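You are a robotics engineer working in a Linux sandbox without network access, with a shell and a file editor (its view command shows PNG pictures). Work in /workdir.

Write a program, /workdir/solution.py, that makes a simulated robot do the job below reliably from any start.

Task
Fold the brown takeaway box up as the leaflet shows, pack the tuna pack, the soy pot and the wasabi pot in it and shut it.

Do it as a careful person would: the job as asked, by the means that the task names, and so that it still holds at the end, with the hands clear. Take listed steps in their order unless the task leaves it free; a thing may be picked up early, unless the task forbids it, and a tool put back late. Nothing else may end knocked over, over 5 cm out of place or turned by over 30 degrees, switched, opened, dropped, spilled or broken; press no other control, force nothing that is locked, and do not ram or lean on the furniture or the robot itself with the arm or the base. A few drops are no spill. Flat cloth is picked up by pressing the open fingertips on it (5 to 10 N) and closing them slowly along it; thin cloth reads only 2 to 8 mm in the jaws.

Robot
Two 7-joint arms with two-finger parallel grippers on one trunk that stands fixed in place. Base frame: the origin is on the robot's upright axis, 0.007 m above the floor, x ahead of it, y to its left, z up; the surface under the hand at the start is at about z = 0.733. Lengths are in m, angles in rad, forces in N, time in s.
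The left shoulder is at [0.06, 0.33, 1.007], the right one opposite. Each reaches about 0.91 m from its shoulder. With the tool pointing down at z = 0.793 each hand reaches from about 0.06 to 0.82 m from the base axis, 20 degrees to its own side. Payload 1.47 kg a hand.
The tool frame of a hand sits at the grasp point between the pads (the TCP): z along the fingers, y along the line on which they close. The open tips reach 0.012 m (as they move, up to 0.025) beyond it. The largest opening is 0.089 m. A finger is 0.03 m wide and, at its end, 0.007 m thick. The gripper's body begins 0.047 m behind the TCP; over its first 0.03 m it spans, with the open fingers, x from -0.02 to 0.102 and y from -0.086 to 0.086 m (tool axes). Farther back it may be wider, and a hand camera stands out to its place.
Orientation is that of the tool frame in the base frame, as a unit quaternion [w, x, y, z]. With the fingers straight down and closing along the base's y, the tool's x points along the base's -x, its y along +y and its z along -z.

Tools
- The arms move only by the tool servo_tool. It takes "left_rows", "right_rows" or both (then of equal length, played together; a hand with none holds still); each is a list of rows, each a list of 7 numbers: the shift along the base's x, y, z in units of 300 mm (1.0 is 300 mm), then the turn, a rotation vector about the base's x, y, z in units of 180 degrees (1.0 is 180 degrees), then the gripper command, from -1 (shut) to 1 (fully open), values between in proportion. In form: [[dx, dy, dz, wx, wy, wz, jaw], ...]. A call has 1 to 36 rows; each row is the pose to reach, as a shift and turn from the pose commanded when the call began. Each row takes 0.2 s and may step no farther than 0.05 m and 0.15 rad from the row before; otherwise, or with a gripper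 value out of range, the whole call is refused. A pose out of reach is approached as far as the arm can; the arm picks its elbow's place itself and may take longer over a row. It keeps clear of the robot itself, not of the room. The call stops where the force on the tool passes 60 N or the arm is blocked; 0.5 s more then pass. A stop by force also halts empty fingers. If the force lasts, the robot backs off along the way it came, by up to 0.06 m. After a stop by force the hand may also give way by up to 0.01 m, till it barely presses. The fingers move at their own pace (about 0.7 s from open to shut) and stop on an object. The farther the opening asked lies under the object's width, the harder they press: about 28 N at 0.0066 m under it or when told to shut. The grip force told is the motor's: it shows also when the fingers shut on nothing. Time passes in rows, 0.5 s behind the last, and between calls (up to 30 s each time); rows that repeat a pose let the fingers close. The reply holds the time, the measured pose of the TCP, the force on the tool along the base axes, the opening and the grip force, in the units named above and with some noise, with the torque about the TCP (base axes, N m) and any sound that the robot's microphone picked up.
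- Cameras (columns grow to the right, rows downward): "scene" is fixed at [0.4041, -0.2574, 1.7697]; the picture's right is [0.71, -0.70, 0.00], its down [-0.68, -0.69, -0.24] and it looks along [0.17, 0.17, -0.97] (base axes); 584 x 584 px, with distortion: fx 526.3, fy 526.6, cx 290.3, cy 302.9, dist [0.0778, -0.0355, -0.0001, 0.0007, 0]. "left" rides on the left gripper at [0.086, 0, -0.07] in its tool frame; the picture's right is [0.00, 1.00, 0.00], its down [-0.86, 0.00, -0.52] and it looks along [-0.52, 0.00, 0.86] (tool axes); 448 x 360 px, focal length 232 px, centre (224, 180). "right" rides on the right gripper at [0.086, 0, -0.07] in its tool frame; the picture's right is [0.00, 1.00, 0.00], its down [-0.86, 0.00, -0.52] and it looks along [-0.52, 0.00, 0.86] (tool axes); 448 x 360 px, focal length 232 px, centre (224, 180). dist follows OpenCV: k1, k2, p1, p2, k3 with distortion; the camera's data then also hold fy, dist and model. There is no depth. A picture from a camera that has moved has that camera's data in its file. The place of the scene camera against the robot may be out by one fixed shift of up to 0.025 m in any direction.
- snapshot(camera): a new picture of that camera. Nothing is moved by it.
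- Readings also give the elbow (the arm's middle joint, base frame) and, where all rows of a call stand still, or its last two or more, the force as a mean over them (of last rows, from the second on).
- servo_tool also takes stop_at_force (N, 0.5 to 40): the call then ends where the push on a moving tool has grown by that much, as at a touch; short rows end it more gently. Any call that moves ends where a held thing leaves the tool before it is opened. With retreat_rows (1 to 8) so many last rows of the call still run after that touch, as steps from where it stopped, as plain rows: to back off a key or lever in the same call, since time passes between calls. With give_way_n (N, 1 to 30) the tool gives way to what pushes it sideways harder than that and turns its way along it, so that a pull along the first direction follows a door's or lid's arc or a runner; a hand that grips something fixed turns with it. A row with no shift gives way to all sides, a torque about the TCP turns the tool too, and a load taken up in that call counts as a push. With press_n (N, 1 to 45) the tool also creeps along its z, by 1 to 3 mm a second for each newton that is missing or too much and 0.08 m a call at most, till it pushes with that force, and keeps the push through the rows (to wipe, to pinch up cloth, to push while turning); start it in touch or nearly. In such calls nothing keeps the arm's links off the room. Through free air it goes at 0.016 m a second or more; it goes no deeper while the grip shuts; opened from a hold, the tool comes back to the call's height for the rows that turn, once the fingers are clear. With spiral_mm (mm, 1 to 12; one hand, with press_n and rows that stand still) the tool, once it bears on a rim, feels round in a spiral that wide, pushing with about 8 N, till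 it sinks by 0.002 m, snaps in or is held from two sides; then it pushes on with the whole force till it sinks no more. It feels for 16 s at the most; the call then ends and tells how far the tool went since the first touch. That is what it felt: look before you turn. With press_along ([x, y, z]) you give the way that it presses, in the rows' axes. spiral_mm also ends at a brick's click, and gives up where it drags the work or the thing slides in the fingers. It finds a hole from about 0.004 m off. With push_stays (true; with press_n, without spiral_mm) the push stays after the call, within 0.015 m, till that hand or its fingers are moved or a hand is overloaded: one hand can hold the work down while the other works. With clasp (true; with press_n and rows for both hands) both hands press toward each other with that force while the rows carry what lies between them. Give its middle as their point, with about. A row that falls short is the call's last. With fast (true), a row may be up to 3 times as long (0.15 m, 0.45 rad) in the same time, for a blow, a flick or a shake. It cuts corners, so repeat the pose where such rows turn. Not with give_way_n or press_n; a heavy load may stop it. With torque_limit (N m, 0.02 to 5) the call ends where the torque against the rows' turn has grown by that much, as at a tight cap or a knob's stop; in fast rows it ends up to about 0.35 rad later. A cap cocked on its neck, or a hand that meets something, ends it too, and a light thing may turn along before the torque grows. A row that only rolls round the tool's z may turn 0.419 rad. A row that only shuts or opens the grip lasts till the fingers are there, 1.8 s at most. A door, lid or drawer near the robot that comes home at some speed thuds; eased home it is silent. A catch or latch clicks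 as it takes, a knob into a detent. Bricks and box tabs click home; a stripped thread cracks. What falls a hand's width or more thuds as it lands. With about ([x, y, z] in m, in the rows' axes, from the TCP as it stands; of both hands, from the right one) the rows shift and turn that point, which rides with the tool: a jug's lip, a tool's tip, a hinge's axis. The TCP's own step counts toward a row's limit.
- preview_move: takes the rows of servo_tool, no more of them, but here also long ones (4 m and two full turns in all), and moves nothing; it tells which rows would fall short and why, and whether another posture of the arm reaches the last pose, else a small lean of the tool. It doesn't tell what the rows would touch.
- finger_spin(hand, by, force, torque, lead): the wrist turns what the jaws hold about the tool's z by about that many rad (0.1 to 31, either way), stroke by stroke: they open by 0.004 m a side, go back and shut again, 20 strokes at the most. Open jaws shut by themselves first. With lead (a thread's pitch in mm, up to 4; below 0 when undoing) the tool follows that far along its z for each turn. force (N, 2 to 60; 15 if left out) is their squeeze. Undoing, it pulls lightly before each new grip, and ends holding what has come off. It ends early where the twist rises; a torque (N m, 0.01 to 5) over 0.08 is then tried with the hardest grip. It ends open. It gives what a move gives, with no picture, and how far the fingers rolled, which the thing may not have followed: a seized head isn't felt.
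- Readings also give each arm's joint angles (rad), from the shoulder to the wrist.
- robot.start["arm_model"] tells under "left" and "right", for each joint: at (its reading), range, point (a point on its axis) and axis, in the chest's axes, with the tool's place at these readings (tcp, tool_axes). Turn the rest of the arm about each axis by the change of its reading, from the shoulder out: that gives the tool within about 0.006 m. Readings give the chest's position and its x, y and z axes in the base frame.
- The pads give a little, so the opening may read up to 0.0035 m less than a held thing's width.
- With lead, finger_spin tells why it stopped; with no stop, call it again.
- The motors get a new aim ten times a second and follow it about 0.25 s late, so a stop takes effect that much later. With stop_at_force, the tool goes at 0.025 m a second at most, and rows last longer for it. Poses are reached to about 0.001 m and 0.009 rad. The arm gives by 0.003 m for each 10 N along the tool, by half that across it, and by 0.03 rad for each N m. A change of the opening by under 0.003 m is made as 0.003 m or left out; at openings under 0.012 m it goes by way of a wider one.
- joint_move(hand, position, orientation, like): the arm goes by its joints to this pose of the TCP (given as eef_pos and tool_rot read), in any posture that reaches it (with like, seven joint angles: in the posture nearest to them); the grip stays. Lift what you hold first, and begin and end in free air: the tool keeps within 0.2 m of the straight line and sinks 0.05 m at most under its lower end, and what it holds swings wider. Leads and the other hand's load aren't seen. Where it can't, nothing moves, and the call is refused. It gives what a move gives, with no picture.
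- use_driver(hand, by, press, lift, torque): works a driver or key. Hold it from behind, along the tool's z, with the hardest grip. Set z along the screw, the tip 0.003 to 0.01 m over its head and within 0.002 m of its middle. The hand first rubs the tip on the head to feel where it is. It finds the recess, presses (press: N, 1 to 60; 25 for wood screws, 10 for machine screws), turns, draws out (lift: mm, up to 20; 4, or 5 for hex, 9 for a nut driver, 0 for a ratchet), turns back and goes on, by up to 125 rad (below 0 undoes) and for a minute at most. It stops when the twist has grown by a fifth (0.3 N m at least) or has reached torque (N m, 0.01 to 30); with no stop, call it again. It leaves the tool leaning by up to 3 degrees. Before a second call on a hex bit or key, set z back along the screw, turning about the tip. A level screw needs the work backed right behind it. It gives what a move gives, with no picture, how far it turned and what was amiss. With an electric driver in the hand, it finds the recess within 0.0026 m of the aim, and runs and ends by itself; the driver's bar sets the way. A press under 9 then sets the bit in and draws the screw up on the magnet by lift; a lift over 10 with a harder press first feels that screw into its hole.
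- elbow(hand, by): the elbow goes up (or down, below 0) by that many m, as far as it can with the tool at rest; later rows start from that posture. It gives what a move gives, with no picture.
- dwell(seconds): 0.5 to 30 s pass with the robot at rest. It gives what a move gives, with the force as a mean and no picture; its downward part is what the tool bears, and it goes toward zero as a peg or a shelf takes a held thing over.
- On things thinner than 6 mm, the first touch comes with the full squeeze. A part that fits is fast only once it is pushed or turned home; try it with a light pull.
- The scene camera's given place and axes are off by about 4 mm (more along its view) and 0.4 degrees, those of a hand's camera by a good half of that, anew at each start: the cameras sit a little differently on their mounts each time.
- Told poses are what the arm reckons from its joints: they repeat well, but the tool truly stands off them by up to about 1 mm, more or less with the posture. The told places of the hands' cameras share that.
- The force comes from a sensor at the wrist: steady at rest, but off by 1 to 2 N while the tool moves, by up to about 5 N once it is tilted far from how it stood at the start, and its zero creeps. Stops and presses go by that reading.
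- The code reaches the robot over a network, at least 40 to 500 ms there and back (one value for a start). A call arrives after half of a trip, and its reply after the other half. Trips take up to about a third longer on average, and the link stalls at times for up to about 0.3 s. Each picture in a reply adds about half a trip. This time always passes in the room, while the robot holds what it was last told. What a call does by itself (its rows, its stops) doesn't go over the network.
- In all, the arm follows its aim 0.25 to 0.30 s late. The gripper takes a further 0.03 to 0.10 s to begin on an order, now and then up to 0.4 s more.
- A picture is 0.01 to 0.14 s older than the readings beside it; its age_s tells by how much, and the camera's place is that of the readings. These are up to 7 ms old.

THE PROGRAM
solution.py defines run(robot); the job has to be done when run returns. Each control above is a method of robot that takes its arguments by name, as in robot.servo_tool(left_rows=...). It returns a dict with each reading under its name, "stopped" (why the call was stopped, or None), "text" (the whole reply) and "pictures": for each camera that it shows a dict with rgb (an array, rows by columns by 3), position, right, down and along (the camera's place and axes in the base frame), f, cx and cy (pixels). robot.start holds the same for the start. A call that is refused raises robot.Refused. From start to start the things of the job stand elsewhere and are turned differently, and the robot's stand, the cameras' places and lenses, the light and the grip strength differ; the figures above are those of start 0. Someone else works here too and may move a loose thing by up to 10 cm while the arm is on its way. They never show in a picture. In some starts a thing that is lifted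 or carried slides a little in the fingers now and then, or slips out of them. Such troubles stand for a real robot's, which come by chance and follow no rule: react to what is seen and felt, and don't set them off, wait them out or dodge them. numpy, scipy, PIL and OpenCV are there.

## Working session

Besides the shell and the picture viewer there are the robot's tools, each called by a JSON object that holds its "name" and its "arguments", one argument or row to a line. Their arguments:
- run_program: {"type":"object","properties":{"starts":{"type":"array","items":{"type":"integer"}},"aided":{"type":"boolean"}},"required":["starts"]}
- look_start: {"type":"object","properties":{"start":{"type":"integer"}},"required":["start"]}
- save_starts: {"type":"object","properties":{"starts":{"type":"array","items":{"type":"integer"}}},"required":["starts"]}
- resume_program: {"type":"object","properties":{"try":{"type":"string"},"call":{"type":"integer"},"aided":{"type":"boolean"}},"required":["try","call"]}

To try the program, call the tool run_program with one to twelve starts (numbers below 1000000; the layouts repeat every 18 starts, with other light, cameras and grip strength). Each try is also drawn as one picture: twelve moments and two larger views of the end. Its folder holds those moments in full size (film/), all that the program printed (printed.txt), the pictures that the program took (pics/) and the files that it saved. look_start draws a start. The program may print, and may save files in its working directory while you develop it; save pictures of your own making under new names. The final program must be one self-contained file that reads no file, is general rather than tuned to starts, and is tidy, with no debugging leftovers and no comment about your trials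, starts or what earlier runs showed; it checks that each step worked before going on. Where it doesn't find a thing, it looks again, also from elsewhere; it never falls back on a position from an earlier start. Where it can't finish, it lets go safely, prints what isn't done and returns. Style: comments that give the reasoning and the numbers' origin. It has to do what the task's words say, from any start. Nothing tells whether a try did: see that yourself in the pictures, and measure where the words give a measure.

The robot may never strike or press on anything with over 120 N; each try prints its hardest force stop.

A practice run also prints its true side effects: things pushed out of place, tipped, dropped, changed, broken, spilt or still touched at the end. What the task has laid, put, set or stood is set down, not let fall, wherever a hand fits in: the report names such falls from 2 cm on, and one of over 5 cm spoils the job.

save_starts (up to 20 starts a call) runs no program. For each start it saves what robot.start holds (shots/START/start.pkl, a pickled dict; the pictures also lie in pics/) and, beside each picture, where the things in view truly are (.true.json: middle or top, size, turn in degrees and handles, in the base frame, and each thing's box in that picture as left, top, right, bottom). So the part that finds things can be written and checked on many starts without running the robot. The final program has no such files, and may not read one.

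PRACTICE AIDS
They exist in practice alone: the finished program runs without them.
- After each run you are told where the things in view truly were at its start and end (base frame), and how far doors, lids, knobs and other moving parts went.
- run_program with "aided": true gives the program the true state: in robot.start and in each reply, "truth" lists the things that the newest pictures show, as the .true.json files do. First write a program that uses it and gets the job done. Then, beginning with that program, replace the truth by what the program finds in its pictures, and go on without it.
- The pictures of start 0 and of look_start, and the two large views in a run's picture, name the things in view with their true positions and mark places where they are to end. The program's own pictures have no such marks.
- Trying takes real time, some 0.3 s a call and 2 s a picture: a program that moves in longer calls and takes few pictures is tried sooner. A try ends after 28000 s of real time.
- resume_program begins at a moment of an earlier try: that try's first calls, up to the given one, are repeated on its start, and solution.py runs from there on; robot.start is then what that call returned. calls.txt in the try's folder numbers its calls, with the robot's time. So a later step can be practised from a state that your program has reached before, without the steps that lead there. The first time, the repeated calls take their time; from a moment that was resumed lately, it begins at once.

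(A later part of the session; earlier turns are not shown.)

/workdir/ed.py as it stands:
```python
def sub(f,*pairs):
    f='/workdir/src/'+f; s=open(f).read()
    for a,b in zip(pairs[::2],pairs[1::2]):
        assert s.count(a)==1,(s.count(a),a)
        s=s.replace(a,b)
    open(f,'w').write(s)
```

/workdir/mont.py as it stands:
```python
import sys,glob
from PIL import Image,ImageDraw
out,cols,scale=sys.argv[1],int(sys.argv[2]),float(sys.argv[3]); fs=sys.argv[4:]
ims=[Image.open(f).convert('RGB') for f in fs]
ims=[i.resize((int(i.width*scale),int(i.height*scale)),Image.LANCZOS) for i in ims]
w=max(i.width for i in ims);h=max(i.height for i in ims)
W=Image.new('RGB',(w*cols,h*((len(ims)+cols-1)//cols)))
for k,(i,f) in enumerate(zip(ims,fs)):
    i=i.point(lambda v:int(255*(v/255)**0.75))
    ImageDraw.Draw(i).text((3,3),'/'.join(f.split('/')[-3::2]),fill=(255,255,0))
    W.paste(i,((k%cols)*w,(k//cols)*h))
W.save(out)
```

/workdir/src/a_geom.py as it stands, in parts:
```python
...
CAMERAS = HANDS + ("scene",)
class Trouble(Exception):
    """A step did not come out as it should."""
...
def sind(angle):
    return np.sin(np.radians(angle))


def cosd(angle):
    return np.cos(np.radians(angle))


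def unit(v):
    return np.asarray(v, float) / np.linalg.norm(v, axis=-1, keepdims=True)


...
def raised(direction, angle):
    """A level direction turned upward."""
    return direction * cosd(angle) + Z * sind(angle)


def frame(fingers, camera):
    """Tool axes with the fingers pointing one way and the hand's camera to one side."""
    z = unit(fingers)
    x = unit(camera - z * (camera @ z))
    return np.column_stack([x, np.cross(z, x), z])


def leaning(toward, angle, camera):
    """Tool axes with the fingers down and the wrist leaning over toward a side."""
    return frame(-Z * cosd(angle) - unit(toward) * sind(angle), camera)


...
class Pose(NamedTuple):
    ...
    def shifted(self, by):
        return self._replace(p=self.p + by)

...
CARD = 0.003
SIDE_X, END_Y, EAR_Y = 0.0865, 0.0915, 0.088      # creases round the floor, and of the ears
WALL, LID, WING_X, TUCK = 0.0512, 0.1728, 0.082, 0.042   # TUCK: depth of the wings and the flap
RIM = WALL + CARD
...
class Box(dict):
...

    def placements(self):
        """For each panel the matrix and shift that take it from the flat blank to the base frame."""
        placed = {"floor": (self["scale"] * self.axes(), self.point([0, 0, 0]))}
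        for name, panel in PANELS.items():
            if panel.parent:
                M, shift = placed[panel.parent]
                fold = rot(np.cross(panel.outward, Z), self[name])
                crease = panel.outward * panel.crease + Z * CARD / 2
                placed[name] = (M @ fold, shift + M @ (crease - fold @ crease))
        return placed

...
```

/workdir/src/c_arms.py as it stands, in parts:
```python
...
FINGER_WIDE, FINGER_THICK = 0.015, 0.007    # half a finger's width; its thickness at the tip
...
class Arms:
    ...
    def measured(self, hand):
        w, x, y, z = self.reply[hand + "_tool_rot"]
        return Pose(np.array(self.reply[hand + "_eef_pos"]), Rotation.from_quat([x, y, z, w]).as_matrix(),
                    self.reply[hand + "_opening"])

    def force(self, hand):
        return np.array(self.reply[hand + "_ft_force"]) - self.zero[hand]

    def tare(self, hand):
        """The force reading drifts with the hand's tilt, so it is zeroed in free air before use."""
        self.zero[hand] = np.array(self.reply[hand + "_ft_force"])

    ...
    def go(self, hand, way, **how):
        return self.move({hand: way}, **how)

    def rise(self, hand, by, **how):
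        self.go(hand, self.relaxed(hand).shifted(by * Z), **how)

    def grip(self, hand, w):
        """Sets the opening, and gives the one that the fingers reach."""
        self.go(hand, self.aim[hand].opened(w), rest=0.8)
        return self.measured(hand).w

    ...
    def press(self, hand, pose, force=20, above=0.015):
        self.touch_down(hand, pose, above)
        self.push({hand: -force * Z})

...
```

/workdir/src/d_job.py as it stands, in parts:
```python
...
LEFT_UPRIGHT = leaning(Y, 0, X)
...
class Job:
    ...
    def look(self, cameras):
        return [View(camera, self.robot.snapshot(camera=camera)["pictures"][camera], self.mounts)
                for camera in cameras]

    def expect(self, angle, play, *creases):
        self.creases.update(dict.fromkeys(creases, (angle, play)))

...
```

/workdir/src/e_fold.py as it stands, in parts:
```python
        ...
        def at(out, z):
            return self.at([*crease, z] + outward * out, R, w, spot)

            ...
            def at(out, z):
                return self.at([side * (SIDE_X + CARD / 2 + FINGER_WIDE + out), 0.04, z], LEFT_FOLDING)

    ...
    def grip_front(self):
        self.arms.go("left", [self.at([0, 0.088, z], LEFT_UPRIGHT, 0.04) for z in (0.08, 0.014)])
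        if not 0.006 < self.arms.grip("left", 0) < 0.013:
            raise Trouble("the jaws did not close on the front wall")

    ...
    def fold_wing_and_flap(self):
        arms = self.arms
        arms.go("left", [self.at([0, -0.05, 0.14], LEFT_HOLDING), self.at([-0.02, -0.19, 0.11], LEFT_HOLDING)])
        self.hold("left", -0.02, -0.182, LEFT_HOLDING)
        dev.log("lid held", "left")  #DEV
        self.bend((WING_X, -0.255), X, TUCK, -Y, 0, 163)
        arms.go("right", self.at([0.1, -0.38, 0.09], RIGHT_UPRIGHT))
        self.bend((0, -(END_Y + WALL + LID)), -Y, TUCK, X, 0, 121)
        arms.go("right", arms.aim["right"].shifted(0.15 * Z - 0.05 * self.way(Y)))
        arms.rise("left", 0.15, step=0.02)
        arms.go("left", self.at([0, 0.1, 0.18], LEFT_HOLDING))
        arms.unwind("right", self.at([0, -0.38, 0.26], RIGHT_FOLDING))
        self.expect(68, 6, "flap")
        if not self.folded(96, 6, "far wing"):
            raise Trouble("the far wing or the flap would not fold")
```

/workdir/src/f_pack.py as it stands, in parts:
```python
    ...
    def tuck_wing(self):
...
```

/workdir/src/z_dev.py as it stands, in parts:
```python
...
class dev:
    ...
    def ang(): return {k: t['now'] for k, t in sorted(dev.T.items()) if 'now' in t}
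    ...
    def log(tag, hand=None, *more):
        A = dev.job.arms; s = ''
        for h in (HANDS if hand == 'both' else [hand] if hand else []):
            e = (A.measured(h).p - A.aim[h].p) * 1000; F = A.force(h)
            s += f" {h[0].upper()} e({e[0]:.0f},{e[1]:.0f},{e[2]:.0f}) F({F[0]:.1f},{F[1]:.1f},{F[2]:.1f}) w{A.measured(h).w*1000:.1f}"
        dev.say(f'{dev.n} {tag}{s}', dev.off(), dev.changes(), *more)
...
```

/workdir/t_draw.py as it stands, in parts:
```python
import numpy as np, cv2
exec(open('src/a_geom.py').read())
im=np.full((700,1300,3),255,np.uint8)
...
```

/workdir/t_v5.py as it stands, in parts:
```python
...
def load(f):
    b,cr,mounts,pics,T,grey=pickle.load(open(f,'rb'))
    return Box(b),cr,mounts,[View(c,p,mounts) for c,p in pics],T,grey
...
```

```bash
cd /workdir && ls runs | tail -12; ls runs/058_start5 runs/058_start5/pics; N=058 ./L tuck_wing; N=055_start5 ./L tuck_wing; sed -n '/def tuck_wing/,$p' bak/s053/f_pack.py; N=053_start64 ./L tuck_wing
```

```text
052_start64
053_start0
053_start11
053_start3
053_start5
053_start64
053_start7
054_start5
055_start5
056_start5
057_start5
058_start5
runs/058_start5:
calls.txt
film
film.png
log.txt
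pics
printed.txt
solution.py
state_end.pkl
state_tuck_wing.pkl
trace.pkl

runs/058_start5/pics:
388_scene.json
388_scene.png
407_left.json
407_left.png
408_right.json
408_right.png
409_scene.json
409_scene.png
runs/058_start5
== tuck_wing call 337 t 627
339 squared L e(0,0,1) F(0.4,1.4,2.4) w9.7 box(0.3,0.1,-0.0,-0.4) bac=20 fbe=94 ffe=90 fs=90 fw=94 fla=68 fro=90 inn=93 nbe=93 nfe=90 ns=90 nw=52 top=88
346 held L e(7,-6,25) F(-2.6,0.8,39.9) w89.6 box(3.3,-3.8,-0.0,-0.4) 
348 tuck 100 R e(-0,-1,0) F(-0.1,-0.1,-0.6) w68.3 box(4.3,-2.8,-0.0,-0.4) bac=91 lid=10
349 tuck 118 R e(-0,-1,-0) F(0.0,-1.2,-0.6) w68.3 box(4.3,-2.8,1.0,-0.4) lid=27
350 tuck 120 R e(-0,-0,0) F(-0.4,-0.7,-0.5) w68.3 box(4.3,-2.8,1.0,-0.4) lid=29
351 tuck 122 R e(-3,0,-1) F(-5.5,-0.9,-0.2) w69.7 box(4.3,-2.8,1.0,-0.4,tilt 1) lid=36 nw=100
352 tuck 130 R e(-2,-0,-1) F(-5.2,-1.1,-0.3) w69.1 box(4.3,-2.8,2.0,-0.4,tilt 1) lid=44
353 tuck 138 R e(-1,-2,1) F(-3.7,-5.8,3.3) w69.9 box(4.3,-2.8,-0.0,-0.4) fla=60 lid=46
354 tuck 147 R e(-1,-9,3) F(-3.7,-14.3,5.5) w70.7 box(4.3,-2.8,-0.0,-0.4) bac=84 fla=34 lid=59
354 TROUBLE a wing did not go in L e(8,1,21) F(-5.4,14.7,34.6) w91.3 R e(-1,-9,3) F(-3.7,-14.3,5.5) w70.7 box(4.3,-2.8,-0.0,-0.4) 
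== end call 357 t 664
runs/055_start5
== tuck_wing call 337 t 626
343 held L e(3,-4,17) F(-3.8,1.2,28.2) w63.2 box(1.3,-3.8,-0.0,0.6) 
345 tuck 100 R e(-1,-0,0) F(0.2,-0.5,0.6) w68.3 box(1.3,-3.8,-0.0,-0.4) bac=91 lid=10
346 tuck 110 R e(-1,-1,0) F(-0.5,-0.9,-0.3) w68.3 box(1.3,-3.8,1.0,-0.4,tilt 1) lid=19
347 tuck 112 R e(-1,-0,0) F(-0.9,-0.6,0.8) w68.3 box(1.3,-3.8,-0.0,-0.4) lid=22 nw=55
348 tuck 114 R e(-1,0,-1) F(-5.5,-0.6,0.9) w69.1 box(6.3,-3.8,2.0,0.6,tilt 1) lid=29 nw=94
349 tuck 125 R e(-2,-0,-2) F(-4.5,-1.7,0.4) w69.1 box(6.3,-3.8,5.0,0.6,tilt 3) lid=39
350 tuck 135 R e(-1,-0,-2) F(-4.6,-2.4,0.5) w69.1 box(6.3,-3.8,7.0,0.6,tilt 5) lid=49
351 tuck 145 R e(-2,-1,-2) F(-4.0,-3.6,0.5) w69.1 box(6.3,-2.8,10.0,0.6,tilt 6) lid=59
352 tuck 150 R e(-2,-1,-2) F(-3.3,-3.3,0.7) w68.9 box(7.3,-3.8,8.0,0.6,tilt 5) lid=61 nw=92
353 tuck 151 R e(-0,0,0) F(0.5,0.4,0.8) w68.3 box(7.3,-3.8,-0.0,0.6) nw=88
354 tuck 152 R e(-0,0,0) F(-0.3,0.6,0.7) w68.3 box(7.3,-3.8,-0.0,0.6) 
358 tilt 8 L e(5,-3,16) F(-0.6,0.4,24.9) w64.8 R e(0,0,-0) F(-0.2,0.7,0.4) w68.3 box(7.3,-3.8,-0.0,0.6) 
359 tilt 16 L e(5,-3,17) F(-0.2,2.1,24.1) w64.5 R e(0,0,1) F(-0.7,-0.7,3.0) w68.3 box(7.3,-3.8,-0.0,0.6) fla=74
360 tilt 25 L e(5,-5,18) F(-0.4,2.0,24.3) w65.1 R e(0,0,1) F(-0.8,-0.9,3.0) w68.3 box(7.3,-3.8,-0.0,0.6) fla=90 lid=59 top=89
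364 lid 155 L e(5,-4,18) F(-0.7,2.7,24.9) w65.1 R e(3,-1,4) F(1.2,-3.6,6.0) w69.7 box(7.3,-3.8,-0.0,0.6) fla=94 lid=62
365 lid 160 L e(5,-4,17) F(-1.3,3.1,25.4) w65.1 R e(9,-3,9) F(7.7,-6.2,12.3) w72.1 box(6.3,-3.8,-0.0,0.6) 
366 lid 165 L e(4,-5,18) F(-1.9,2.7,25.1) w64.8 R e(4,-1,4) F(3.6,-2.0,5.9) w72.1 box(3.3,-4.8,-0.0,-0.4) 
367 lid 169 L e(4,-5,18) F(-3.1,3.2,26.2) w64.8 R e(3,-0,3) F(2.5,-1.1,5.2) w72.4 box(3.3,-4.8,-0.0,-0.4) 
368 lid 172 L e(4,-5,18) F(-2.4,2.2,25.6) w64.8 R e(3,-0,5) F(1.6,-1.3,8.8) w72.9 box(3.3,-4.8,-0.0,-0.4) top=91
369 eased L e(0,1,-0) F(1.5,1.5,1.7) w60.8 R e(3,-0,5) F(0.3,-1.9,9.3) w72.9 box(3.3,-4.8,-0.0,-0.4) fla=91
370 away R e(1,1,0) F(-1.1,0.4,1.8) w69.1 box(12.3,-1.7,-0.0,-4.4) fla=55 lid=77
371 lid 175 R e(0,0,0) F(-0.5,0.0,1.1) w68.3 box(17.2,-0.7,-0.0,-5.4) lid=84 90.6 83.8
372 lid 178 R e(2,0,2) F(-0.2,-0.8,4.3) w68.9 box(17.2,-0.7,-0.0,-5.4) fla=43 lid=86 90.6 85.6
373 lid 180 R e(3,0,3) F(0.5,-0.2,6.0) w69.1 box(17.2,-0.7,-0.0,-5.4) fla=35 90.6 86.4
374 lid 182 R e(4,1,5) F(2.1,0.2,9.0) w69.7 box(17.2,-0.7,-0.0,-5.4) fla=23 lid=87 90.6 87.3
375 lid 182 R e(4,1,5) F(1.9,0.2,8.6) w69.7 box(17.2,-0.7,-0.0,-5.4) fla=20 90.6 87.5
376 lid 178 R e(0,1,1) F(-1.0,0.7,2.3) w68.3 box(16.2,-0.7,-0.0,-5.4) fla=30 90.6 86.8
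377 lid 160 R e(-0,0,1) F(-0.2,0.3,0.0) w68.3 box(16.2,-0.7,-0.0,-5.4) bac=87 fla=41 lid=86 87.4 85.8
378 lid 150 R e(-0,0,0) F(-0.2,0.8,0.3) w68.3 box(16.2,-0.7,-0.0,-5.4)  87.4 85.8
379 lid 150 R e(-0,0,0) F(-0.4,0.6,0.3) w68.3 box(16.2,-0.7,-0.0,-5.4)  87.4 85.8
380 lid 150 R e(-0,0,0) F(-0.3,0.6,0.2) w68.3 box(16.2,-0.7,-0.0,-5.4)  87.4 85.8
== press_lid call 380 t 713
    def tuck_wing(self):
        arms, w = self.arms, 0.068
        arms.go("left", self.at([0, 0.088, 0.14], leaning(Y, 35, X)))
        arms.press("left", self.at([0, 0.088, RIM], leaning(Y, 35, X), 0, (0, -FINGER_THICK)), 25, 0.011)

        def under(y, z):
            return self.at([-0.078, y, z], leaning(-Y, 30, -Y), w, (-0.014, 0))

        def tucking(angle, part):
            along, outside = raised(-Y, angle), raised(-Y, angle - 90)
            jaws = X * cosd(30 * part) + outside * sind(30 * part)
            fingers = raised(Y, -60)
            fingers = unit(fingers - jaws * (fingers @ jaws))
            R = frame(fingers, np.cross(fingers, jaws))
            on_lid = CARD / 2 - w / 2 * jaws @ outside + 0.014 * abs(R[:, 0] @ outside)
            on_wing = -0.112 + 0.041 * part + w / 2 * jaws[0] - 0.014 * abs(R[0, 0])
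            out = np.interp(angle, [90, 130], [0.15, 0.13])
            return self.at([on_wing, -END_Y, WALL + CARD / 2] + out * along + on_lid * outside, R, w)

        lift = [under(-END_Y - CARD / 2 - 0.208 * cosd(a), CARD / 2 + 0.208 * sind(a)) for a in np.linspace(15, 90, 10)]
        arms.go("right", [under(-0.36, 0.2), under(-0.34, 0.06)] + lift, step=0.025)
        arms.tare("right")
        for angle, part in ((100, 0), (102, 0.5), (104, 1), (115, 1), (125, 1), (135, 1), (145, 1), (155, 1)):
            arms.go("right", tucking(angle, part), step=0.012)
            dev.log(f"tuck {angle}", "right")  #DEV
            if np.linalg.norm(arms.force("right")) > 15:
                raise Trouble("a wing did not go in")
        free = arms.aim["right"].shifted(self.way([-0.015, 0, 0.002]))
        arms.go("right", free, step=0.005)
        arms.go("right", [free.shifted(self.way([0, -0.04, 0.06])), free.shifted(self.way([0, -0.04, 0.11]))], step=0.02)
        arms.move({"left": [arms.relaxed("left").shifted(0.006 * Z), self.at([0, 0.2, 0.1], leaning(Y, 35, X))],
                   "right": [arms.aim["right"], self.at([0, 0.02, 0.2], RIGHT_HOLDING)]})
        dev.log("tucked")  #DEV
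        self.expect(89, 3, "back", "near wing")
        self.expect(62, 8, "lid")
        self.locate()

    def press_lid(self):
        arms = self.arms
        for angle in (60, 75, 85, 90.5):
            arms.go("right", self.at([0, -END_Y + 0.14 * sind(angle), RIM + 0.14 * cosd(angle)], RIGHT_HOLDING, 0,
                                     (0.012 * np.sign(angle - 70), 0)), step=0.01)
            dev.log(f"lid {angle}", "right")  #DEV
        arms.rise("right", 0.15, step=0.015, rest=1)
        self.expect(90, 8, "lid")
        self.locate()

runs/053_start64
== tuck_wing call 341 t 677
   ! 346 ['heard: click, click']
349 tuck 100 R e(-1,0,0) F(0.0,-0.2,0.3) w67.6 box(-0.7,-1.5,0.8,-0.1) inn=88 lid=10 top=92
350 tuck 102 R e(-1,0,-0) F(-1.0,-0.4,0.1) w68.0 box(-0.7,-1.5,0.8,-0.1) lid=12 nw=58
351 tuck 104 R e(-2,-0,0) F(-3.6,-0.3,0.6) w68.7 box(0.3,-1.5,0.8,-0.1) bac=90 lid=14 nw=106
352 tuck 115 R e(-1,0,1) F(-2.3,0.7,1.9) w68.7 box(0.3,-1.5,0.8,-0.1) lid=24
353 tuck 125 R e(-1,0,1) F(-2.0,0.4,1.5) w68.7 box(0.3,-1.5,0.8,-0.1) lid=34
354 tuck 135 R e(-1,1,0) F(-3.4,0.9,1.9) w68.7 box(0.3,-1.5,0.8,-0.1) lid=44
355 tuck 145 R e(-2,-1,-0) F(-2.9,-0.8,0.8) w68.7 box(0.3,-1.5,0.8,-0.1) lid=54
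356 tuck 155 R e(-2,-1,-1) F(-3.2,-0.6,1.3) w68.7 box(0.3,-1.5,0.8,-0.1) lid=64
   ! 357 ['held r 3
360 tucked box(0.3,-1.5,0.8,-0.1) inn=85 nw=88 top=94
363  LOC (0.462,-0.141,0.5) box(-0.3,1.0,0.8,-0.5) l293/345 r131/153 s107/117 lid:62/63
== press_lid call 363 t 714
364 lid 60 R e(1,0,-1) F(0.2,0.4,0.1) box(-0.3,1.0,0.8,-0.5) 
365 lid 75 R e(1,0,-0) F(0.0,-0.1,1.3) box(-0.3,1.0,0.8,-0.5) lid=74
366 lid 85 R e(1,0,0) F(0.4,0.2,1.2) box(-0.3,1.0,0.8,-0.5) lid=85
367 lid 90.5 R e(1,-0,0) F(0.7,0.7,2.1) box(-0.3,1.0,0.8,-0.5) lid=90
371  LOC (0.463,-0.141,0.5) box(-1.1,0.9,0.8,-0.5) l277/291 r88/102 s57/74 lid:89/90
== end call 371 t 726
```

```bash
cd /workdir && python3 - <<'E'
import pickle
T=pickle.load(open('runs/058_start5/trace.pkl','rb'))
for n,r,A in T: print(n,r['t'],r['left_eef_pos'],r['left_ft_force'],r['left_opening'])
E
ls runs/054_start5 runs/055_start5 | grep state; tail -3 runs/055_start5/calls.txt | cut -c1-200; grep -c . runs/055_start5/calls.txt; N=054 ./L "" "==" ; N=055 ./L "" "=="; for s in 3 5 64; do N=053_start$s ./L fold_wing "bend\|LOC" | head -8; done
```

```text
338 631.4 [0.4723, -0.0454, 0.7893] [-0.4, 0.0, -0.2] 0.0397
339 633.4 [0.4719, -0.0447, 0.7887] [0.4, 0.9, 1.7] 0.0097
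340 635.3 [0.4719, -0.0447, 0.7887] [0.3, 0.1, -0.4] 0.0405
341 639.1 [0.4718, -0.0282, 0.8825] [0.5, 0.0, -0.1] 0.0888
342 640.5 [0.4517, -0.0375, 0.8282] [0.7, -0.2, -0.6] 0.0888
343 643.5 [0.452, -0.0374, 0.8148] [0.7, 0.3, -0.5] 0.0888
344 644.5 [0.4516, -0.0378, 0.8148] [1.6, 0.7, 1.2] 0.0888
345 646.4 [0.4559, -0.0423, 0.8141] [-6.5, 3.9, 38.6] 0.0891
346 647.8 [0.4548, -0.0412, 0.8138] [-1.9, 0.6, 39.3] 0.0896
347 655.4 [0.4546, -0.0409, 0.8136] [-2.6, 1.2, 39.3] 0.0896
348 656.3 [0.4546, -0.0409, 0.8136] [-2.4, 0.9, 38.6] 0.0896
349 657.9 [0.4547, -0.0408, 0.8136] [-2.5, 1.3, 38.8] 0.0896
350 659.8 [0.4547, -0.0408, 0.8136] [-2.4, 1.5, 39.0] 0.0896
351 661.0 [0.4546, -0.0406, 0.8137] [-1.6, 1.2, 38.3] 0.0896
352 662.1 [0.4547, -0.0404, 0.8137] [-1.6, 1.7, 38.2] 0.0896
353 663.2 [0.4548, -0.0404, 0.8136] [-2.3, 3.0, 37.7] 0.0896
354 664.7 [0.4555, -0.0339, 0.8091] [-4.7, 14.5, 34.0] 0.0913
state_press_lid.pkl
state_tuck_wing.pkl
state_fold_wing_and_flap.pkl
state_pack_all.pkl
state_press_lid.pkl
state_tuck_wing.pkl
378 706.0 s servo_tool
379 709.8 s servo_tool
380 713.6 s servo_tool
380
runs/054_start5
== tuck_wing call 337 t 629
== press_lid call 374 t 737
runs/055_start5
== fold_wing_and_flap call 270 t 499
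== pack_all call 296 t 560
== tuck_wing call 337 t 626
== press_lid call 380 t 713
runs/053_start3
282 bend 80 L e(2,-4,14) F(-0.2,-3.3,14.7) R e(1,-0,0) F(4.1,-0.1,-2.3) box(0.3,-5.8,23.9,0.2,tilt 15) fw=86
285 bend peak L e(2,-4,14) F(-0.1,-3.6,14.6) R e(0,0,3) F(-1.2,0.7,5.0) box(0.3,-5.8,23.9,0.2,tilt 15) fw=162
286 bend rest box(0.3,-5.8,23.9,0.2,tilt 15) fw=95
289 bend 80 L e(2,-4,14) F(-0.3,-3.3,14.9) R e(-0,-1,0) F(0.5,-2.8,-1.8) box(0.3,-5.8,23.9,0.2,tilt 15) fla=88
292 bend peak L e(2,-4,14) F(-0.2,-3.3,14.8) R e(0,1,2) F(0.6,0.7,2.9) box(0.3,-5.8,23.9,0.2,tilt 15) fla=162
293 bend rest box(0.3,-5.8,23.9,0.2,tilt 15) fla=96
300  LOC (0.455,-0.162,-0.5) box(1.5,-1.6,0.0,-0.5) l167/189 r164/227 s316/339 bac:18/18 fw:96/95 nw:53/52
runs/053_start5
278 bend 80 L e(1,-4,14) F(0.3,-0.2,16.5) R e(1,0,0) F(3.8,-0.4,-2.2) box(0.7,-5.5,25.9,0.4,tilt 16) fw=88
281 bend peak L e(1,-4,14) F(0.4,-0.4,16.5) R e(1,0,3) F(1.1,0.3,3.8) box(0.7,-5.5,25.9,0.4,tilt 16) fw=161
282 bend rest box(0.7,-5.5,25.9,0.4,tilt 16) fw=94
285 bend 80 L e(1,-4,14) F(0.1,-0.3,16.5) R e(-0,-0,-0) F(-0.4,-2.5,-1.5) box(0.7,-5.5,25.9,0.4,tilt 16) fla=87
288 bend peak L e(1,-4,14) F(0.3,-0.6,16.4) R e(0,3,2) F(-0.1,0.8,3.1) box(0.7,-5.5,25.9,0.4,tilt 16) fla=162
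289 bend rest box(0.7,-5.5,25.9,0.4,tilt 16) fla=95
296  LOC (0.471,-0.131,-0.2) box(0.4,-3.0,-0.0,0.2) l138/169 r176/226 s257/309 bac:20/20 fw:97/94
runs/053_start64
281 bend 80 L e(2,-3,15) F(-1.5,1.2,17.5) R e(1,0,0) F(4.1,0.1,-2.8) box(-0.9,-5.5,26.6,-0.1,tilt 16) fw=86
284 bend peak L e(2,-3,15) F(-1.4,0.7,17.1) R e(1,1,3) F(1.1,0.6,4.4) box(-0.9,-5.5,26.6,-0.1,tilt 16) fw=163
285 bend rest box(-0.9,-5.5,26.6,-0.1,tilt 16) fw=96
288 bend 80 L e(2,-3,15) F(-1.4,1.0,17.6) R e(0,-1,-0) F(0.6,-2.5,-1.7) box(-0.9,-5.5,26.6,-0.1,tilt 16) fla=87
291 bend peak L e(2,-3,15) F(-1.3,0.7,17.5) R e(1,1,1) F(1.0,-0.7,2.8) box(-0.9,-5.5,26.6,-0.1,tilt 16) fla=164
292 bend rest box(-0.9,-5.5,26.6,-0.1,tilt 16) fla=96
299  LOC (0.462,-0.138,0.2) box(-0.7,-1.8,0.8,-0.2) l173/189 r235/253 s361/367 bac:18/20 fw:97/95 nw:52/52
```

View /workdir/runs/058_start5/film.png

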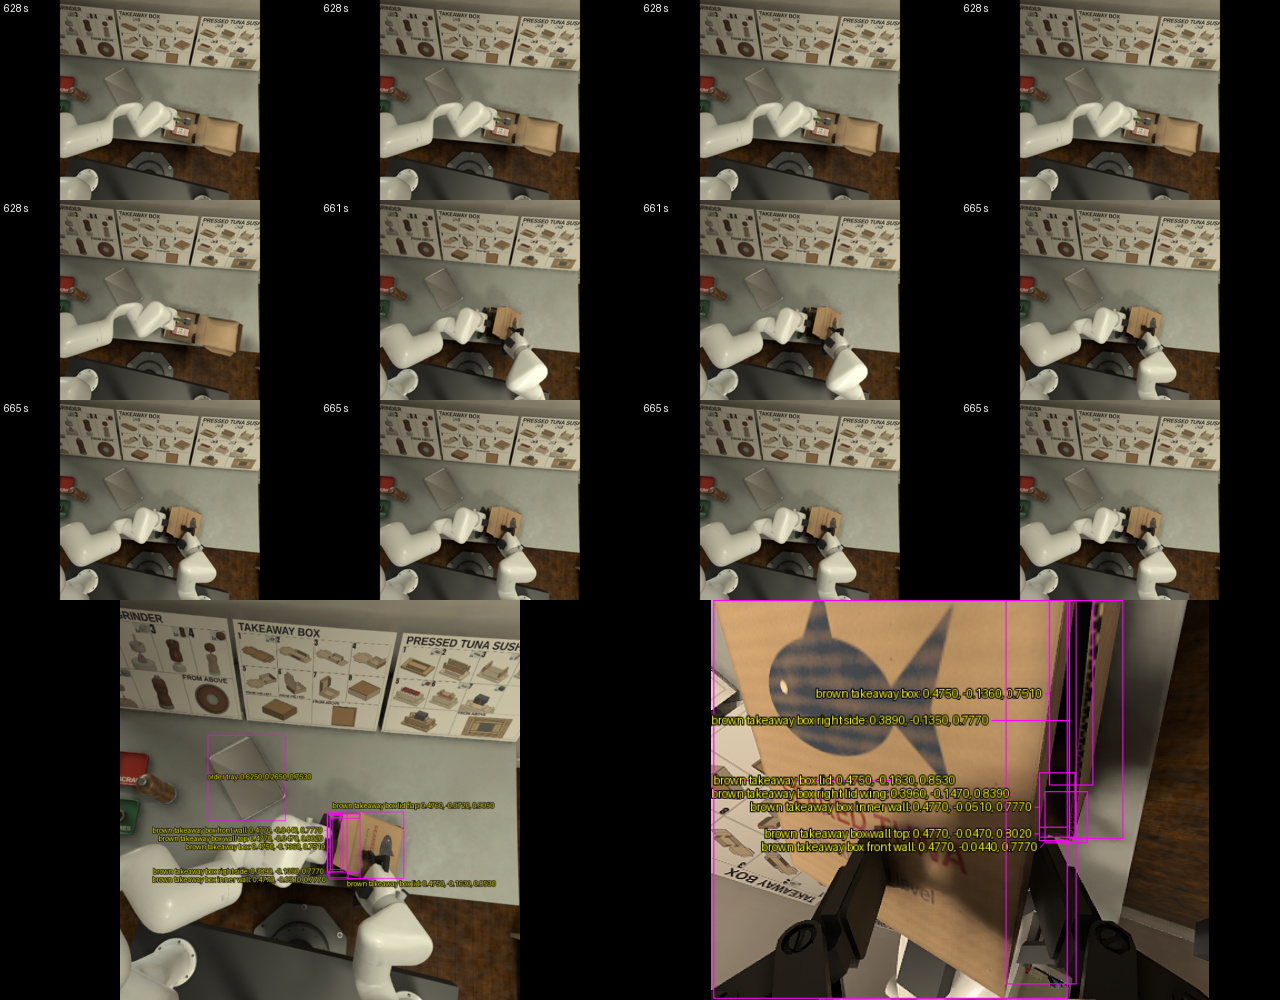

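```bash
cd /workdir && python3 - <<'E'
from ed import sub
sub('e_fold.py','-Y, TUCK, X, 0, 121)','-Y, TUCK, X, 0, 152)','self.expect(68, 6, "flap")','self.expect(88, 6, "flap")')
s=open('src/f_pack.py').read()
s=s[:s.index('    def tuck_wing')]+'''    def tuck_wing(self):
        arms, w, lean = self.arms, 0.068, 23
        R = leaning(Y, lean, Y)
        self.grip_front()
        dev.log("squared", "left")  #DEV
        arms.grip("left", 0.04)
        arms.go("left", [self.at([0, 0.088, 0.1], LEFT_UPRIGHT, 0.04), self.at([0, 0.1, 0.12], R, 0.089)])
        stand = self.at([-0.02, END_Y, RIM], R, 0.089, (0.001, 0))
        arms.press("left", stand, 42, 0.011)
        self.box.slide(arms.measured("left").p - stand.p)
        dev.log("held", "left")  #DEV

        def under(y, z):
            return self.at([-0.078, y, z], leaning(-Y, 30, -Y), w, (-0.014, 0))

        def tucking(angle, part):
            along, outside = raised(-Y, angle), raised(-Y, angle - 90)
            jaws = X * cosd(30 * part) + outside * sind(30 * part)
            fingers = raised(Y, -60)
            fingers = unit(fingers - jaws * (fingers @ jaws))
            R = frame(fingers, np.cross(fingers, jaws))
            on_lid = CARD / 2 - w / 2 * jaws @ outside + 0.014 * abs(R[:, 0] @ outside)
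            on_wing = -0.112 + 0.037 * part + w / 2 * jaws[0] - 0.014 * abs(R[0, 0])
            return self.at([on_wing, -END_Y, WALL + CARD / 2] + 0.126 * along + on_lid * outside, R, w)

        lift = [under(-END_Y - CARD / 2 - r * cosd(a), CARD / 2 + r * sind(a))
                for a, r in zip(np.linspace(15, 90, 10), np.linspace(0.208, 0.185, 10))]
        arms.go("right", [under(-0.36, 0.2), under(-0.34, 0.06)] + lift, step=0.025)
        arms.tare("right")
        for way in ([(100, 0), (118, 0)], [(120, 0.5), (122, 1), (130, 1)], [(138, 1)], [(147, 1), (148, 0.5), (149, 0)]):
            arms.go("right", [tucking(*p) for p in way], step=0.012)
            dev.log(f"tuck {way[-1]}", "right")  #DEV
            if np.linalg.norm(arms.force("right")) > 15:
                raise Trouble("a wing did not go in")
        for angle in (155, 160, 163, 166, 169, 171):
            arms.go("right", tucking(angle, 0), step=0.008)
            dev.log(f"lid {angle}", "both")  #DEV
        self.look(CAMERAS)
        arms.rise("left", 0.002, step=0.005)
        dev.log(f"eased", "both")  #DEV
        arms.go("left", [arms.aim["left"].shifted(self.way([0, 0.03, 0.02])), self.at([0, 0.15, 0.12], R)], step=0.02)
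        dev.log(f"away", "right")  #DEV
        for angle in (175, 178, 180, 182, 182, 178, 160, 150, 150, 150):
            arms.go("right", tucking(angle, 0), step=0.008, rest=3)
            dev.log(f"lid {angle}", "right", dev.ang()['back'], dev.ang()['lid'])  #DEV

    def press_lid(self):
        pass
'''
open('src/f_pack.py','w').write(s)
sub('a_geom.py','''    def placements(self):''','''    def slide(self, by):
        self.update(x=self["x"] + by[0], y=self["y"] + by[1])

    def placements(self):''')
E
./mk press_lid 055_start5 fold_wing_and_flap
```

```text
/workdir/runs/055_start5 call 270
```

{"name": "resume_program", "arguments": {
  "try": "055_start5",
  "call": 270,
  "aided": true
}}

```text
start 5: the program ran to its end; ended at 717 s after 102 calls; force stops 0; side effects: none; picture: runs/059_start5/film.png
truly, at the start (base frame, m): brown takeaway box middle [0.553, -0.114, 0.751], turned -152.0 degrees; tuna pack middle [0.662, 0.31, 0.763], turned 132.0 degrees; brown takeaway box inside top [0.554, -0.115, 0.753], turned -152.0 degrees; soy pot middle [0.609, 0.262, 0.763], turned 132.0 degrees; wasabi pot middle [0.554, 0.212, 0.763], turned 132.0 degrees; brown takeaway box right side middle [0.454, -0.167, 0.751], turned to 0.0 degrees (shut 90.0, open 0.0); brown takeaway box right front ear middle [0.399, -0.064, 0.751], turned to -0.0 degrees (shut 90.0, open 0.0); brown takeaway box right back ear middle [0.51, -0.27, 0.751], turned to 0.1 degrees (shut 90.0, open 0.0); brown takeaway box front wall middle [0.497, -0.011, 0.751], turned to 0.1 degrees (shut 90.0, open 0.0); brown takeaway box wall top middle [0.483, 0.015, 0.751], turned to 0.0 degrees (shut 90.0, open 0.0); brown takeaway box back wall middle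 [0.609, -0.217, 0.751], turned to 0.0 degrees (shut 90.0, open 0.0); grinder nut middle [0.519, 0.488, 0.903], turned -83.0 degrees; brown takeaway box inner wall middle [0.47, 0.04, 0.751], turned to 0.0 degrees (shut 90.0, open 0.0); grinder head middle [0.519, 0.488, 0.875], turned -83.0 degrees; order tray middle [0.609, 0.262, 0.753], turned 132.0 degrees; brown takeaway box left side middle [0.652, -0.06, 0.751], turned to 0.0 degrees (shut 90.0, open 0.0)
truly, at the end (base frame, m): brown takeaway box middle [0.482, -0.134, 0.751], turned 174.0 degrees; tuna pack middle [0.448, -0.133, 0.762], turned 85.0 degrees; soy pot middle [0.512, -0.17, 0.762], turned 86.0 degrees; brown takeaway box right lid wing middle [0.399, -0.128, 0.796], turned to 87.9 degrees (shut 90.0, open 0.0); brown takeaway box right side middle [0.395, -0.126, 0.777], turned to 89.8 degrees (shut 90.0, open 0.0); brown takeaway box lid flap middle [0.49, -0.044, 0.811], turned to 58.4 degrees (shut 90.0, open 0.0); brown takeaway box lid middle [0.481, -0.142, 0.815], turned to 84.2 degrees (shut 90.0, open 0.0); brown takeaway box wall top middle [0.49, -0.046, 0.802], turned to 87.7 degrees (shut 90.0, open 0.0); brown takeaway box front wall middle [0.491, -0.043, 0.777], turned to 89.4 degrees (shut 90.0, open 0.0); brown takeaway box right back ear middle [0.415, -0.215, 0.777], turned to 92.6 degrees (shut 90.0, open 0.0); brown takeaway box back wall middle [0.473, -0.227, 0.777], turned to 87.3 degrees (shut 90.0, open 0.0); brown takeaway box left lid wing middle [0.561, -0.144, 0.796], turned to 94.9 degrees (shut 90.0, open 0.0); brown takeaway box left back ear middle [0.531, -0.226, 0.777], turned to 93.4 degrees (shut 90.0, open 0.0); brown takeaway box left side middle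 [0.568, -0.143, 0.777], turned to 89.7 degrees (shut 90.0, open 0.0); order tray middle [0.609, 0.262, 0.753], turned 132.0 degrees
truly, parts that move: brown takeaway box right side turns from 90 (shut) to 0 (open) degrees: 0 at the start, 0 to 90 on the way, 89.8 at the end; brown takeaway box right front ear turns from 90 (shut) to 0 (open) degrees: -0 at the start, -0 to -0 on the way, -0 at the end; brown takeaway box right back ear turns from 90 (shut) to 0 (open) degrees: 0.1 at the start, 0.1 to 93 on the way, 92.6 at the end; brown takeaway box front wall turns from 90 (shut) to 0 (open) degrees: 0.1 at the start, 0.1 to 90.5 on the way, 89.4 at the end; brown takeaway box wall top turns from 90 (shut) to 0 (open) degrees: 0 at the start, 0 to 88 on the way, 87.7 at the end; brown takeaway box back wall turns from 90 (shut) to 0 (open) degrees: 0 at the start, 0 to 90.6 on the way, 87.3 at the end; brown takeaway box inner wall turns from 90 (shut) to 0 (open) degrees: 0 at the start, 0 to 92.5 on the way, 91.5 at the end; brown takeaway box left side turns from 90 (shut) to 0 (open) degrees: 0 at the start, 0 to 89.8 on the way, 89.7 at the end
```

```bash
cd /workdir && ./L tuck_wing; ls runs/059_start5/pics | grep png | tail -4; python3 mont.py v/m.png 3 1.0 $(ls runs/059_start5/pics/*.png | tail -3)
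```

```text
runs/059_start5
== tuck_wing call 337 t 632
339 squared L e(-0,-0,-0) F(0.1,0.0,0.3) w9.7 box(0.4,-0.9,-0.0,-0.3) 
346 held L e(7,-6,24) F(-1.2,-0.8,36.9) w89.6 box(1.4,-1.0,-0.0,-0.3) 
348 tuck (118, 0) R e(-0,0,0) F(0.4,-0.3,0.0) w68.0 box(1.4,-1.0,2.0,-0.3,tilt 1) bac=91 lid=26
349 tuck (130, 1) R e(-2,-1,-1) F(-5.2,-0.7,0.7) w68.9 box(1.4,-1.0,2.0,-0.3,tilt 1) lid=43 nw=100
350 tuck (138, 1) R e(-2,-1,-1) F(-4.8,-1.4,0.6) w68.9 box(1.4,-1.0,2.0,-0.3,tilt 1) lid=52 nw=98
351 tuck (149, 0) R e(0,-0,0) F(0.5,-0.2,0.3) w68.0 box(2.3,-0.9,-0.0,-0.3) lid=58 nw=88
352 lid 155 L e(7,-6,24) F(-1.8,-0.1,37.2) w89.6 R e(0,-0,0) F(1.0,-0.9,1.1) w68.3 box(2.3,-0.9,-0.0,-0.3) lid=63
353 lid 160 L e(7,-6,24) F(-1.9,-0.3,37.3) w89.6 R e(1,-1,2) F(0.4,-2.2,4.3) w68.9 box(1.4,-1.0,-0.0,-0.3) lid=67
354 lid 163 L e(7,-6,24) F(-1.7,0.0,37.2) w89.6 R e(4,-2,5) F(3.4,-3.6,8.8) w69.9 box(1.4,-1.0,-0.0,-0.3) 
355 lid 166 L e(7,-6,24) F(-1.6,0.1,37.1) w89.6 R e(8,-2,9) F(6.6,-4.1,12.0) w71.3 box(1.4,-1.0,-0.0,-0.3) 
356 lid 169 L e(7,-6,24) F(-1.5,0.0,37.0) w89.6 R e(10,-2,11) F(10.4,-3.6,15.4) w72.4 box(1.4,-1.0,-0.0,-0.3) 
357 lid 171 L e(7,-6,24) F(-1.6,-0.1,36.5) w89.9 R e(12,-2,12) F(10.5,-4.2,16.9) w73.2 box(-0.6,-2.0,-0.0,-1.3) fla=86
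361 eased L e(-1,1,-1) F(-0.1,1.0,-1.1) w88.3 R e(1,-0,1) F(0.4,-0.5,3.4) w70.7 box(-1.6,-3.0,-0.0,-2.3) fla=84
362 away R e(1,-0,0) F(-0.6,0.4,1.5) w68.9 box(8.3,-0.9,-0.0,-4.3) fla=73 lid=77
363 lid 175 R e(0,-0,1) F(-0.6,0.3,2.7) w68.9 box(10.3,0.1,-0.0,-4.3) fla=65 lid=82 90.6 81.8
364 lid 178 R e(1,-0,2) F(0.3,-0.1,3.7) w69.1 box(10.3,0.1,-0.0,-4.3) fla=53 lid=84 90.6 84.2
365 lid 180 R e(2,0,2) F(1.1,-0.3,5.2) w69.7 box(10.3,0.1,-0.0,-4.3) fla=44 90.6 85.4
366 lid 182 R e(3,0,4) F(1.9,1.3,7.2) w69.7 box(10.3,0.1,-0.0,-4.3) fla=36 lid=86 90.6 86.4
367 lid 182 R e(3,0,4) F(1.8,1.2,6.8) w69.7 box(10.3,0.1,-0.0,-4.3) fla=34 90.6 86.5
368 lid 178 R e(2,-0,2) F(0.8,1.0,3.7) w68.0 box(9.3,1.1,-0.0,-5.3) fla=43 90.6 85.6
369 lid 160 R e(-0,0,0) F(0.1,0.4,-0.2) w67.5 box(8.3,1.1,-0.0,-5.3) bac=87 fla=58 lid=84 87.3 84.2
370 lid 150 R e(-0,-0,-0) F(0.0,0.5,-0.2) w67.5 box(8.3,1.1,-0.0,-5.3)  87.3 84.2
371 lid 150 R e(-0,-0,-0) F(-0.1,0.7,-0.1) w67.5 box(8.3,1.1,-0.0,-5.3)  87.3 84.2
372 lid 150 R e(-0,-0,-0) F(0.0,0.8,-0.1) w67.5 box(8.3,1.1,-0.0,-5.3)  87.3 84.2
== press_lid call 372 t 716
386_scene.png
408_left.png
409_right.png
410_scene.png
```

View /workdir/v/m.png

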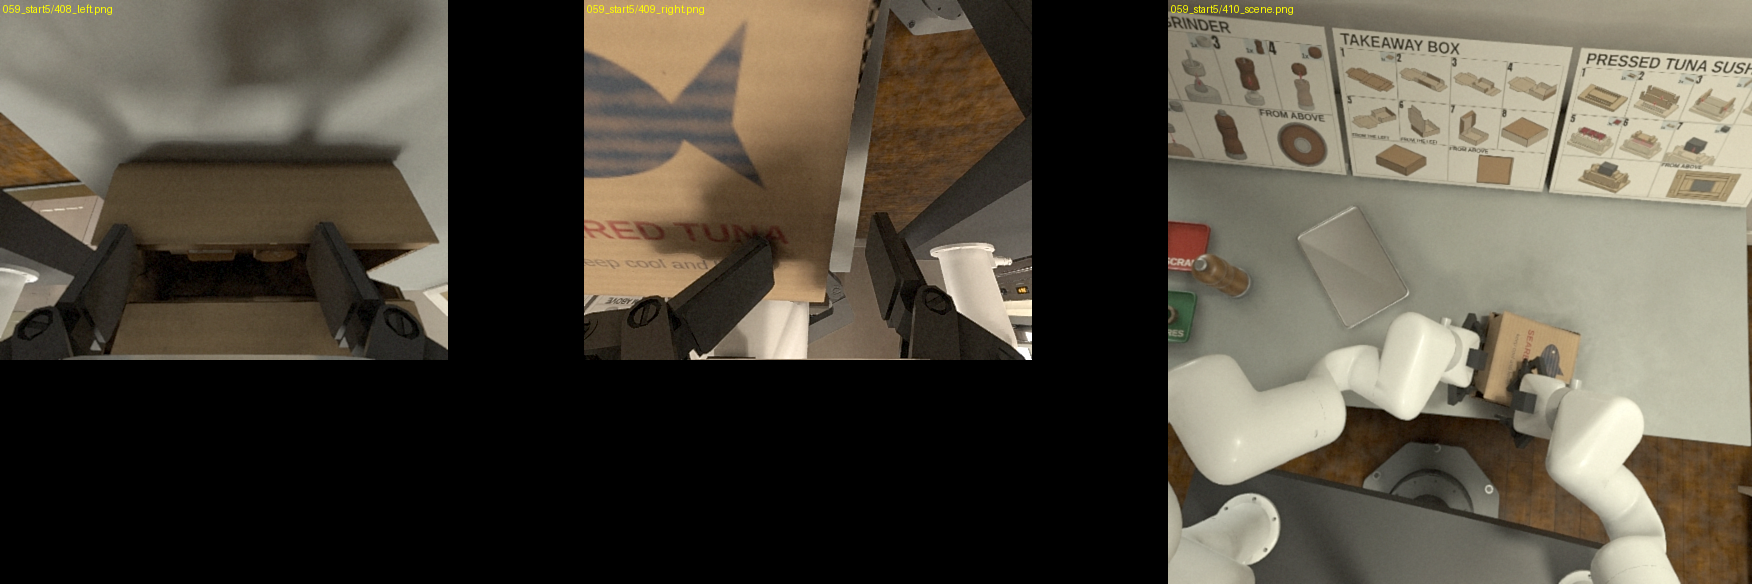

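```bash
cd /workdir && python3 - <<'E'
from ed import sub
sub('e_fold.py','-Y, TUCK, X, 0, 152)','-Y, TUCK, X, 0, 171)','self.expect(88, 6, "flap")','self.expect(100, 6, "flap")','X, TUCK, -Y, 0, 163)','X, TUCK, -Y, 0, 165)')
s=open('src/f_pack.py').read()
s=s[:s.index('    def tuck_wing')]+'''    def tuck_wing(self):
        arms, w = self.arms, 0.068
        R = leaning(Y, 35, X)
        self.grip_front()
        dev.log("squared", "left")  #DEV
        arms.grip("left", 0.04)
        arms.go("left", [self.at([0, 0.088, 0.08], LEFT_UPRIGHT, 0.04), self.at([0, 0.1, 0.09], R)])
        stand = self.at([-0.025, 0.088, RIM], R, 0, (0, -FINGER_THICK))
        arms.press("left", stand, 38, 0.011)
        self.box.slide(arms.measured("left").p - stand.p)
        dev.log("held", "left")  #DEV

        def under(y, z):
            return self.at([-0.078, y, z], leaning(-Y, 30, -Y), w, (-0.014, 0))

        def tucking(angle, part, out=0.126):
            along, outside = raised(-Y, angle), raised(-Y, angle - 90)
            jaws = X * cosd(30 * part) + outside * sind(30 * part)
            fingers = raised(Y, -60)
            fingers = unit(fingers - jaws * (fingers @ jaws))
            R = frame(fingers, np.cross(fingers, jaws))
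            on_lid = CARD / 2 - w / 2 * jaws @ outside + 0.014 * abs(R[:, 0] @ outside)
            on_wing = -0.112 + 0.037 * part + w / 2 * jaws[0] - 0.014 * abs(R[0, 0])
            return self.at([on_wing, -END_Y, WALL + CARD / 2] + out * along + on_lid * outside, R, w)

        lift = [under(-END_Y - CARD / 2 - r * cosd(a), CARD / 2 + r * sind(a))
                for a, r in zip(np.linspace(15, 90, 10), np.linspace(0.208, 0.185, 10))]
        arms.go("right", [under(-0.36, 0.2), under(-0.34, 0.06)] + lift, step=0.025)
        arms.tare("right")
        for way in ([(100, 0), (118, 0)], [(120, 0.5), (122, 1), (130, 1)], [(138, 1)], [(147, 1), (148, 0.5), (149, 0)], [(156, 0, 0.123)]):
            arms.go("right", [tucking(*p) for p in way], step=0.012)
            dev.log(f"tuck {way[-1]}", "right")  #DEV
            if np.linalg.norm(arms.force("right")) > 15:
                raise Trouble("a wing did not go in")
        arms.rise("left", 0.002, step=0.005)
        self.box.slide(arms.measured("left").p - self.at([-0.025, 0.088, RIM], R, 0, (0, -FINGER_THICK)).p)
        dev.log(f"eased", "both")  #DEV
        arms.go("left", [arms.aim["left"].shifted(self.way([0, 0.03, 0.02])), self.at([0, 0.17, 0.12], R)], step=0.02)
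        dev.log(f"away", "right")  #DEV
        for angle, out in ((160, 0.122), (164, 0.122), (168, 0.122), (172, 0.123), (176, 0.125), (179, 0.126), (181, 0.126), (181, 0.126), (178, 0.126), (160, 0.126), (150, 0.126), (150, 0.126)):
            arms.go("right", tucking(angle, 0, out), step=0.008, rest=3)
            dev.log(f"lid {angle}", "right", dev.ang()['back'], dev.ang()['lid'])  #DEV
        self.look(CAMERAS)

    def press_lid(self):
        pass
'''
open('src/f_pack.py','w').write(s)
E
./mk press_lid 055_start5 fold_wing_and_flap
```

```text
/workdir/runs/055_start5 call 270
```

{"name": "resume_program", "arguments": {
  "try": "055_start5",
  "call": 270,
  "aided": true
}}

```text
start 5: the program ran to its end; ended at 715 s after 99 calls; force stops 0; side effects: none; picture: runs/060_start5/film.png
truly, at the start (base frame, m): brown takeaway box middle [0.553, -0.114, 0.751], turned -152.0 degrees; tuna pack middle [0.662, 0.31, 0.763], turned 132.0 degrees; brown takeaway box inside top [0.554, -0.115, 0.753], turned -152.0 degrees; soy pot middle [0.609, 0.262, 0.763], turned 132.0 degrees; wasabi pot middle [0.554, 0.212, 0.763], turned 132.0 degrees; brown takeaway box right side middle [0.454, -0.167, 0.751], turned to 0.0 degrees (shut 90.0, open 0.0); brown takeaway box right front ear middle [0.399, -0.064, 0.751], turned to -0.0 degrees (shut 90.0, open 0.0); brown takeaway box right back ear middle [0.51, -0.27, 0.751], turned to 0.1 degrees (shut 90.0, open 0.0); brown takeaway box front wall middle [0.497, -0.011, 0.751], turned to 0.1 degrees (shut 90.0, open 0.0); brown takeaway box wall top middle [0.483, 0.015, 0.751], turned to 0.0 degrees (shut 90.0, open 0.0); brown takeaway box back wall middle [0.609, -0.217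, 0.751], turned to 0.0 degrees (shut 90.0, open 0.0); grinder nut middle [0.519, 0.488, 0.903], turned -83.0 degrees; brown takeaway box inner wall middle [0.47, 0.04, 0.751], turned to 0.0 degrees (shut 90.0, open 0.0); grinder head middle [0.519, 0.488, 0.875], turned -83.0 degrees; order tray middle [0.609, 0.262, 0.753], turned 132.0 degrees; brown takeaway box left side middle [0.652, -0.06, 0.751], turned to 0.0 degrees (shut 90.0, open 0.0)
truly, at the end (base frame, m): brown takeaway box middle [0.474, -0.13, 0.751], turned 178.0 degrees; brown takeaway box inside top [0.474, -0.131, 0.753], turned 178.0 degrees; brown takeaway box right lid wing middle [0.391, -0.129, 0.781], turned to 87.9 degrees (shut 90.0, open 0.0); brown takeaway box right side middle [0.387, -0.127, 0.777], turned to 89.8 degrees (shut 90.0, open 0.0); brown takeaway box lid middle [0.473, -0.134, 0.801], turned to 89.9 degrees (shut 90.0, open 0.0); brown takeaway box wall top middle [0.476, -0.041, 0.802], turned to 94.9 degrees (shut 90.0, open 0.0); brown takeaway box front wall middle [0.476, -0.038, 0.777], turned to 89.5 degrees (shut 90.0, open 0.0); brown takeaway box inner wall middle [0.476, -0.045, 0.776], turned to 84.3 degrees (shut 90.0, open 0.0); brown takeaway box lid flap middle [0.476, -0.052, 0.78], turned to 100.6 degrees (shut 90.0, open 0.0); brown takeaway box back wall middle [0.471, -0.221, 0.777], turned to 90.5 degrees (shut 90.0, open 0.0); brown takeaway box left lid wing middle [0.554, -0.133, 0.782], turned to 95.5 degrees (shut 90.0, open 0.0); brown takeaway box left back ear middle [0.529, -0.218, 0.777], turned to 93.5 degrees (shut 90.0, open 0.0); brown takeaway box left side middle [0.56, -0.132, 0.777], turned to 89.8 degrees (shut 90.0, open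 0.0); order tray middle [0.609, 0.262, 0.753], turned 132.0 degrees; grinder nut middle [0.519, 0.488, 0.903], turned -83.0 degrees; grinder head middle [0.519, 0.488, 0.875], turned -83.0 degrees
truly, parts that move: brown takeaway box right side turns from 90 (shut) to 0 (open) degrees: 0 at the start, 0 to 90 on the way, 89.8 at the end; brown takeaway box right front ear turns from 90 (shut) to 0 (open) degrees: -0 at the start, -0 to -0 on the way, -0 at the end; brown takeaway box right back ear turns from 90 (shut) to 0 (open) degrees: 0.1 at the start, 0.1 to 93 on the way, 92.6 at the end; brown takeaway box front wall turns from 90 (shut) to 0 (open) degrees: 0.1 at the start, 0.1 to 90.6 on the way, 89.5 at the end; brown takeaway box wall top turns from 90 (shut) to 0 (open) degrees: 0 at the start, 0 to 94.9 on the way, 94.9 at the end; brown takeaway box back wall turns from 90 (shut) to 0 (open) degrees: 0 at the start, 0 to 90.6 on the way, 90.5 at the end; brown takeaway box inner wall turns from 90 (shut) to 0 (open) degrees: 0 at the start, 0 to 92.7 on the way, 84.3 at the end; brown takeaway box left side turns from 90 (shut) to 0 (open) degrees: 0 at the start, 0 to 89.8 on the way, 89.8 at the end
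```

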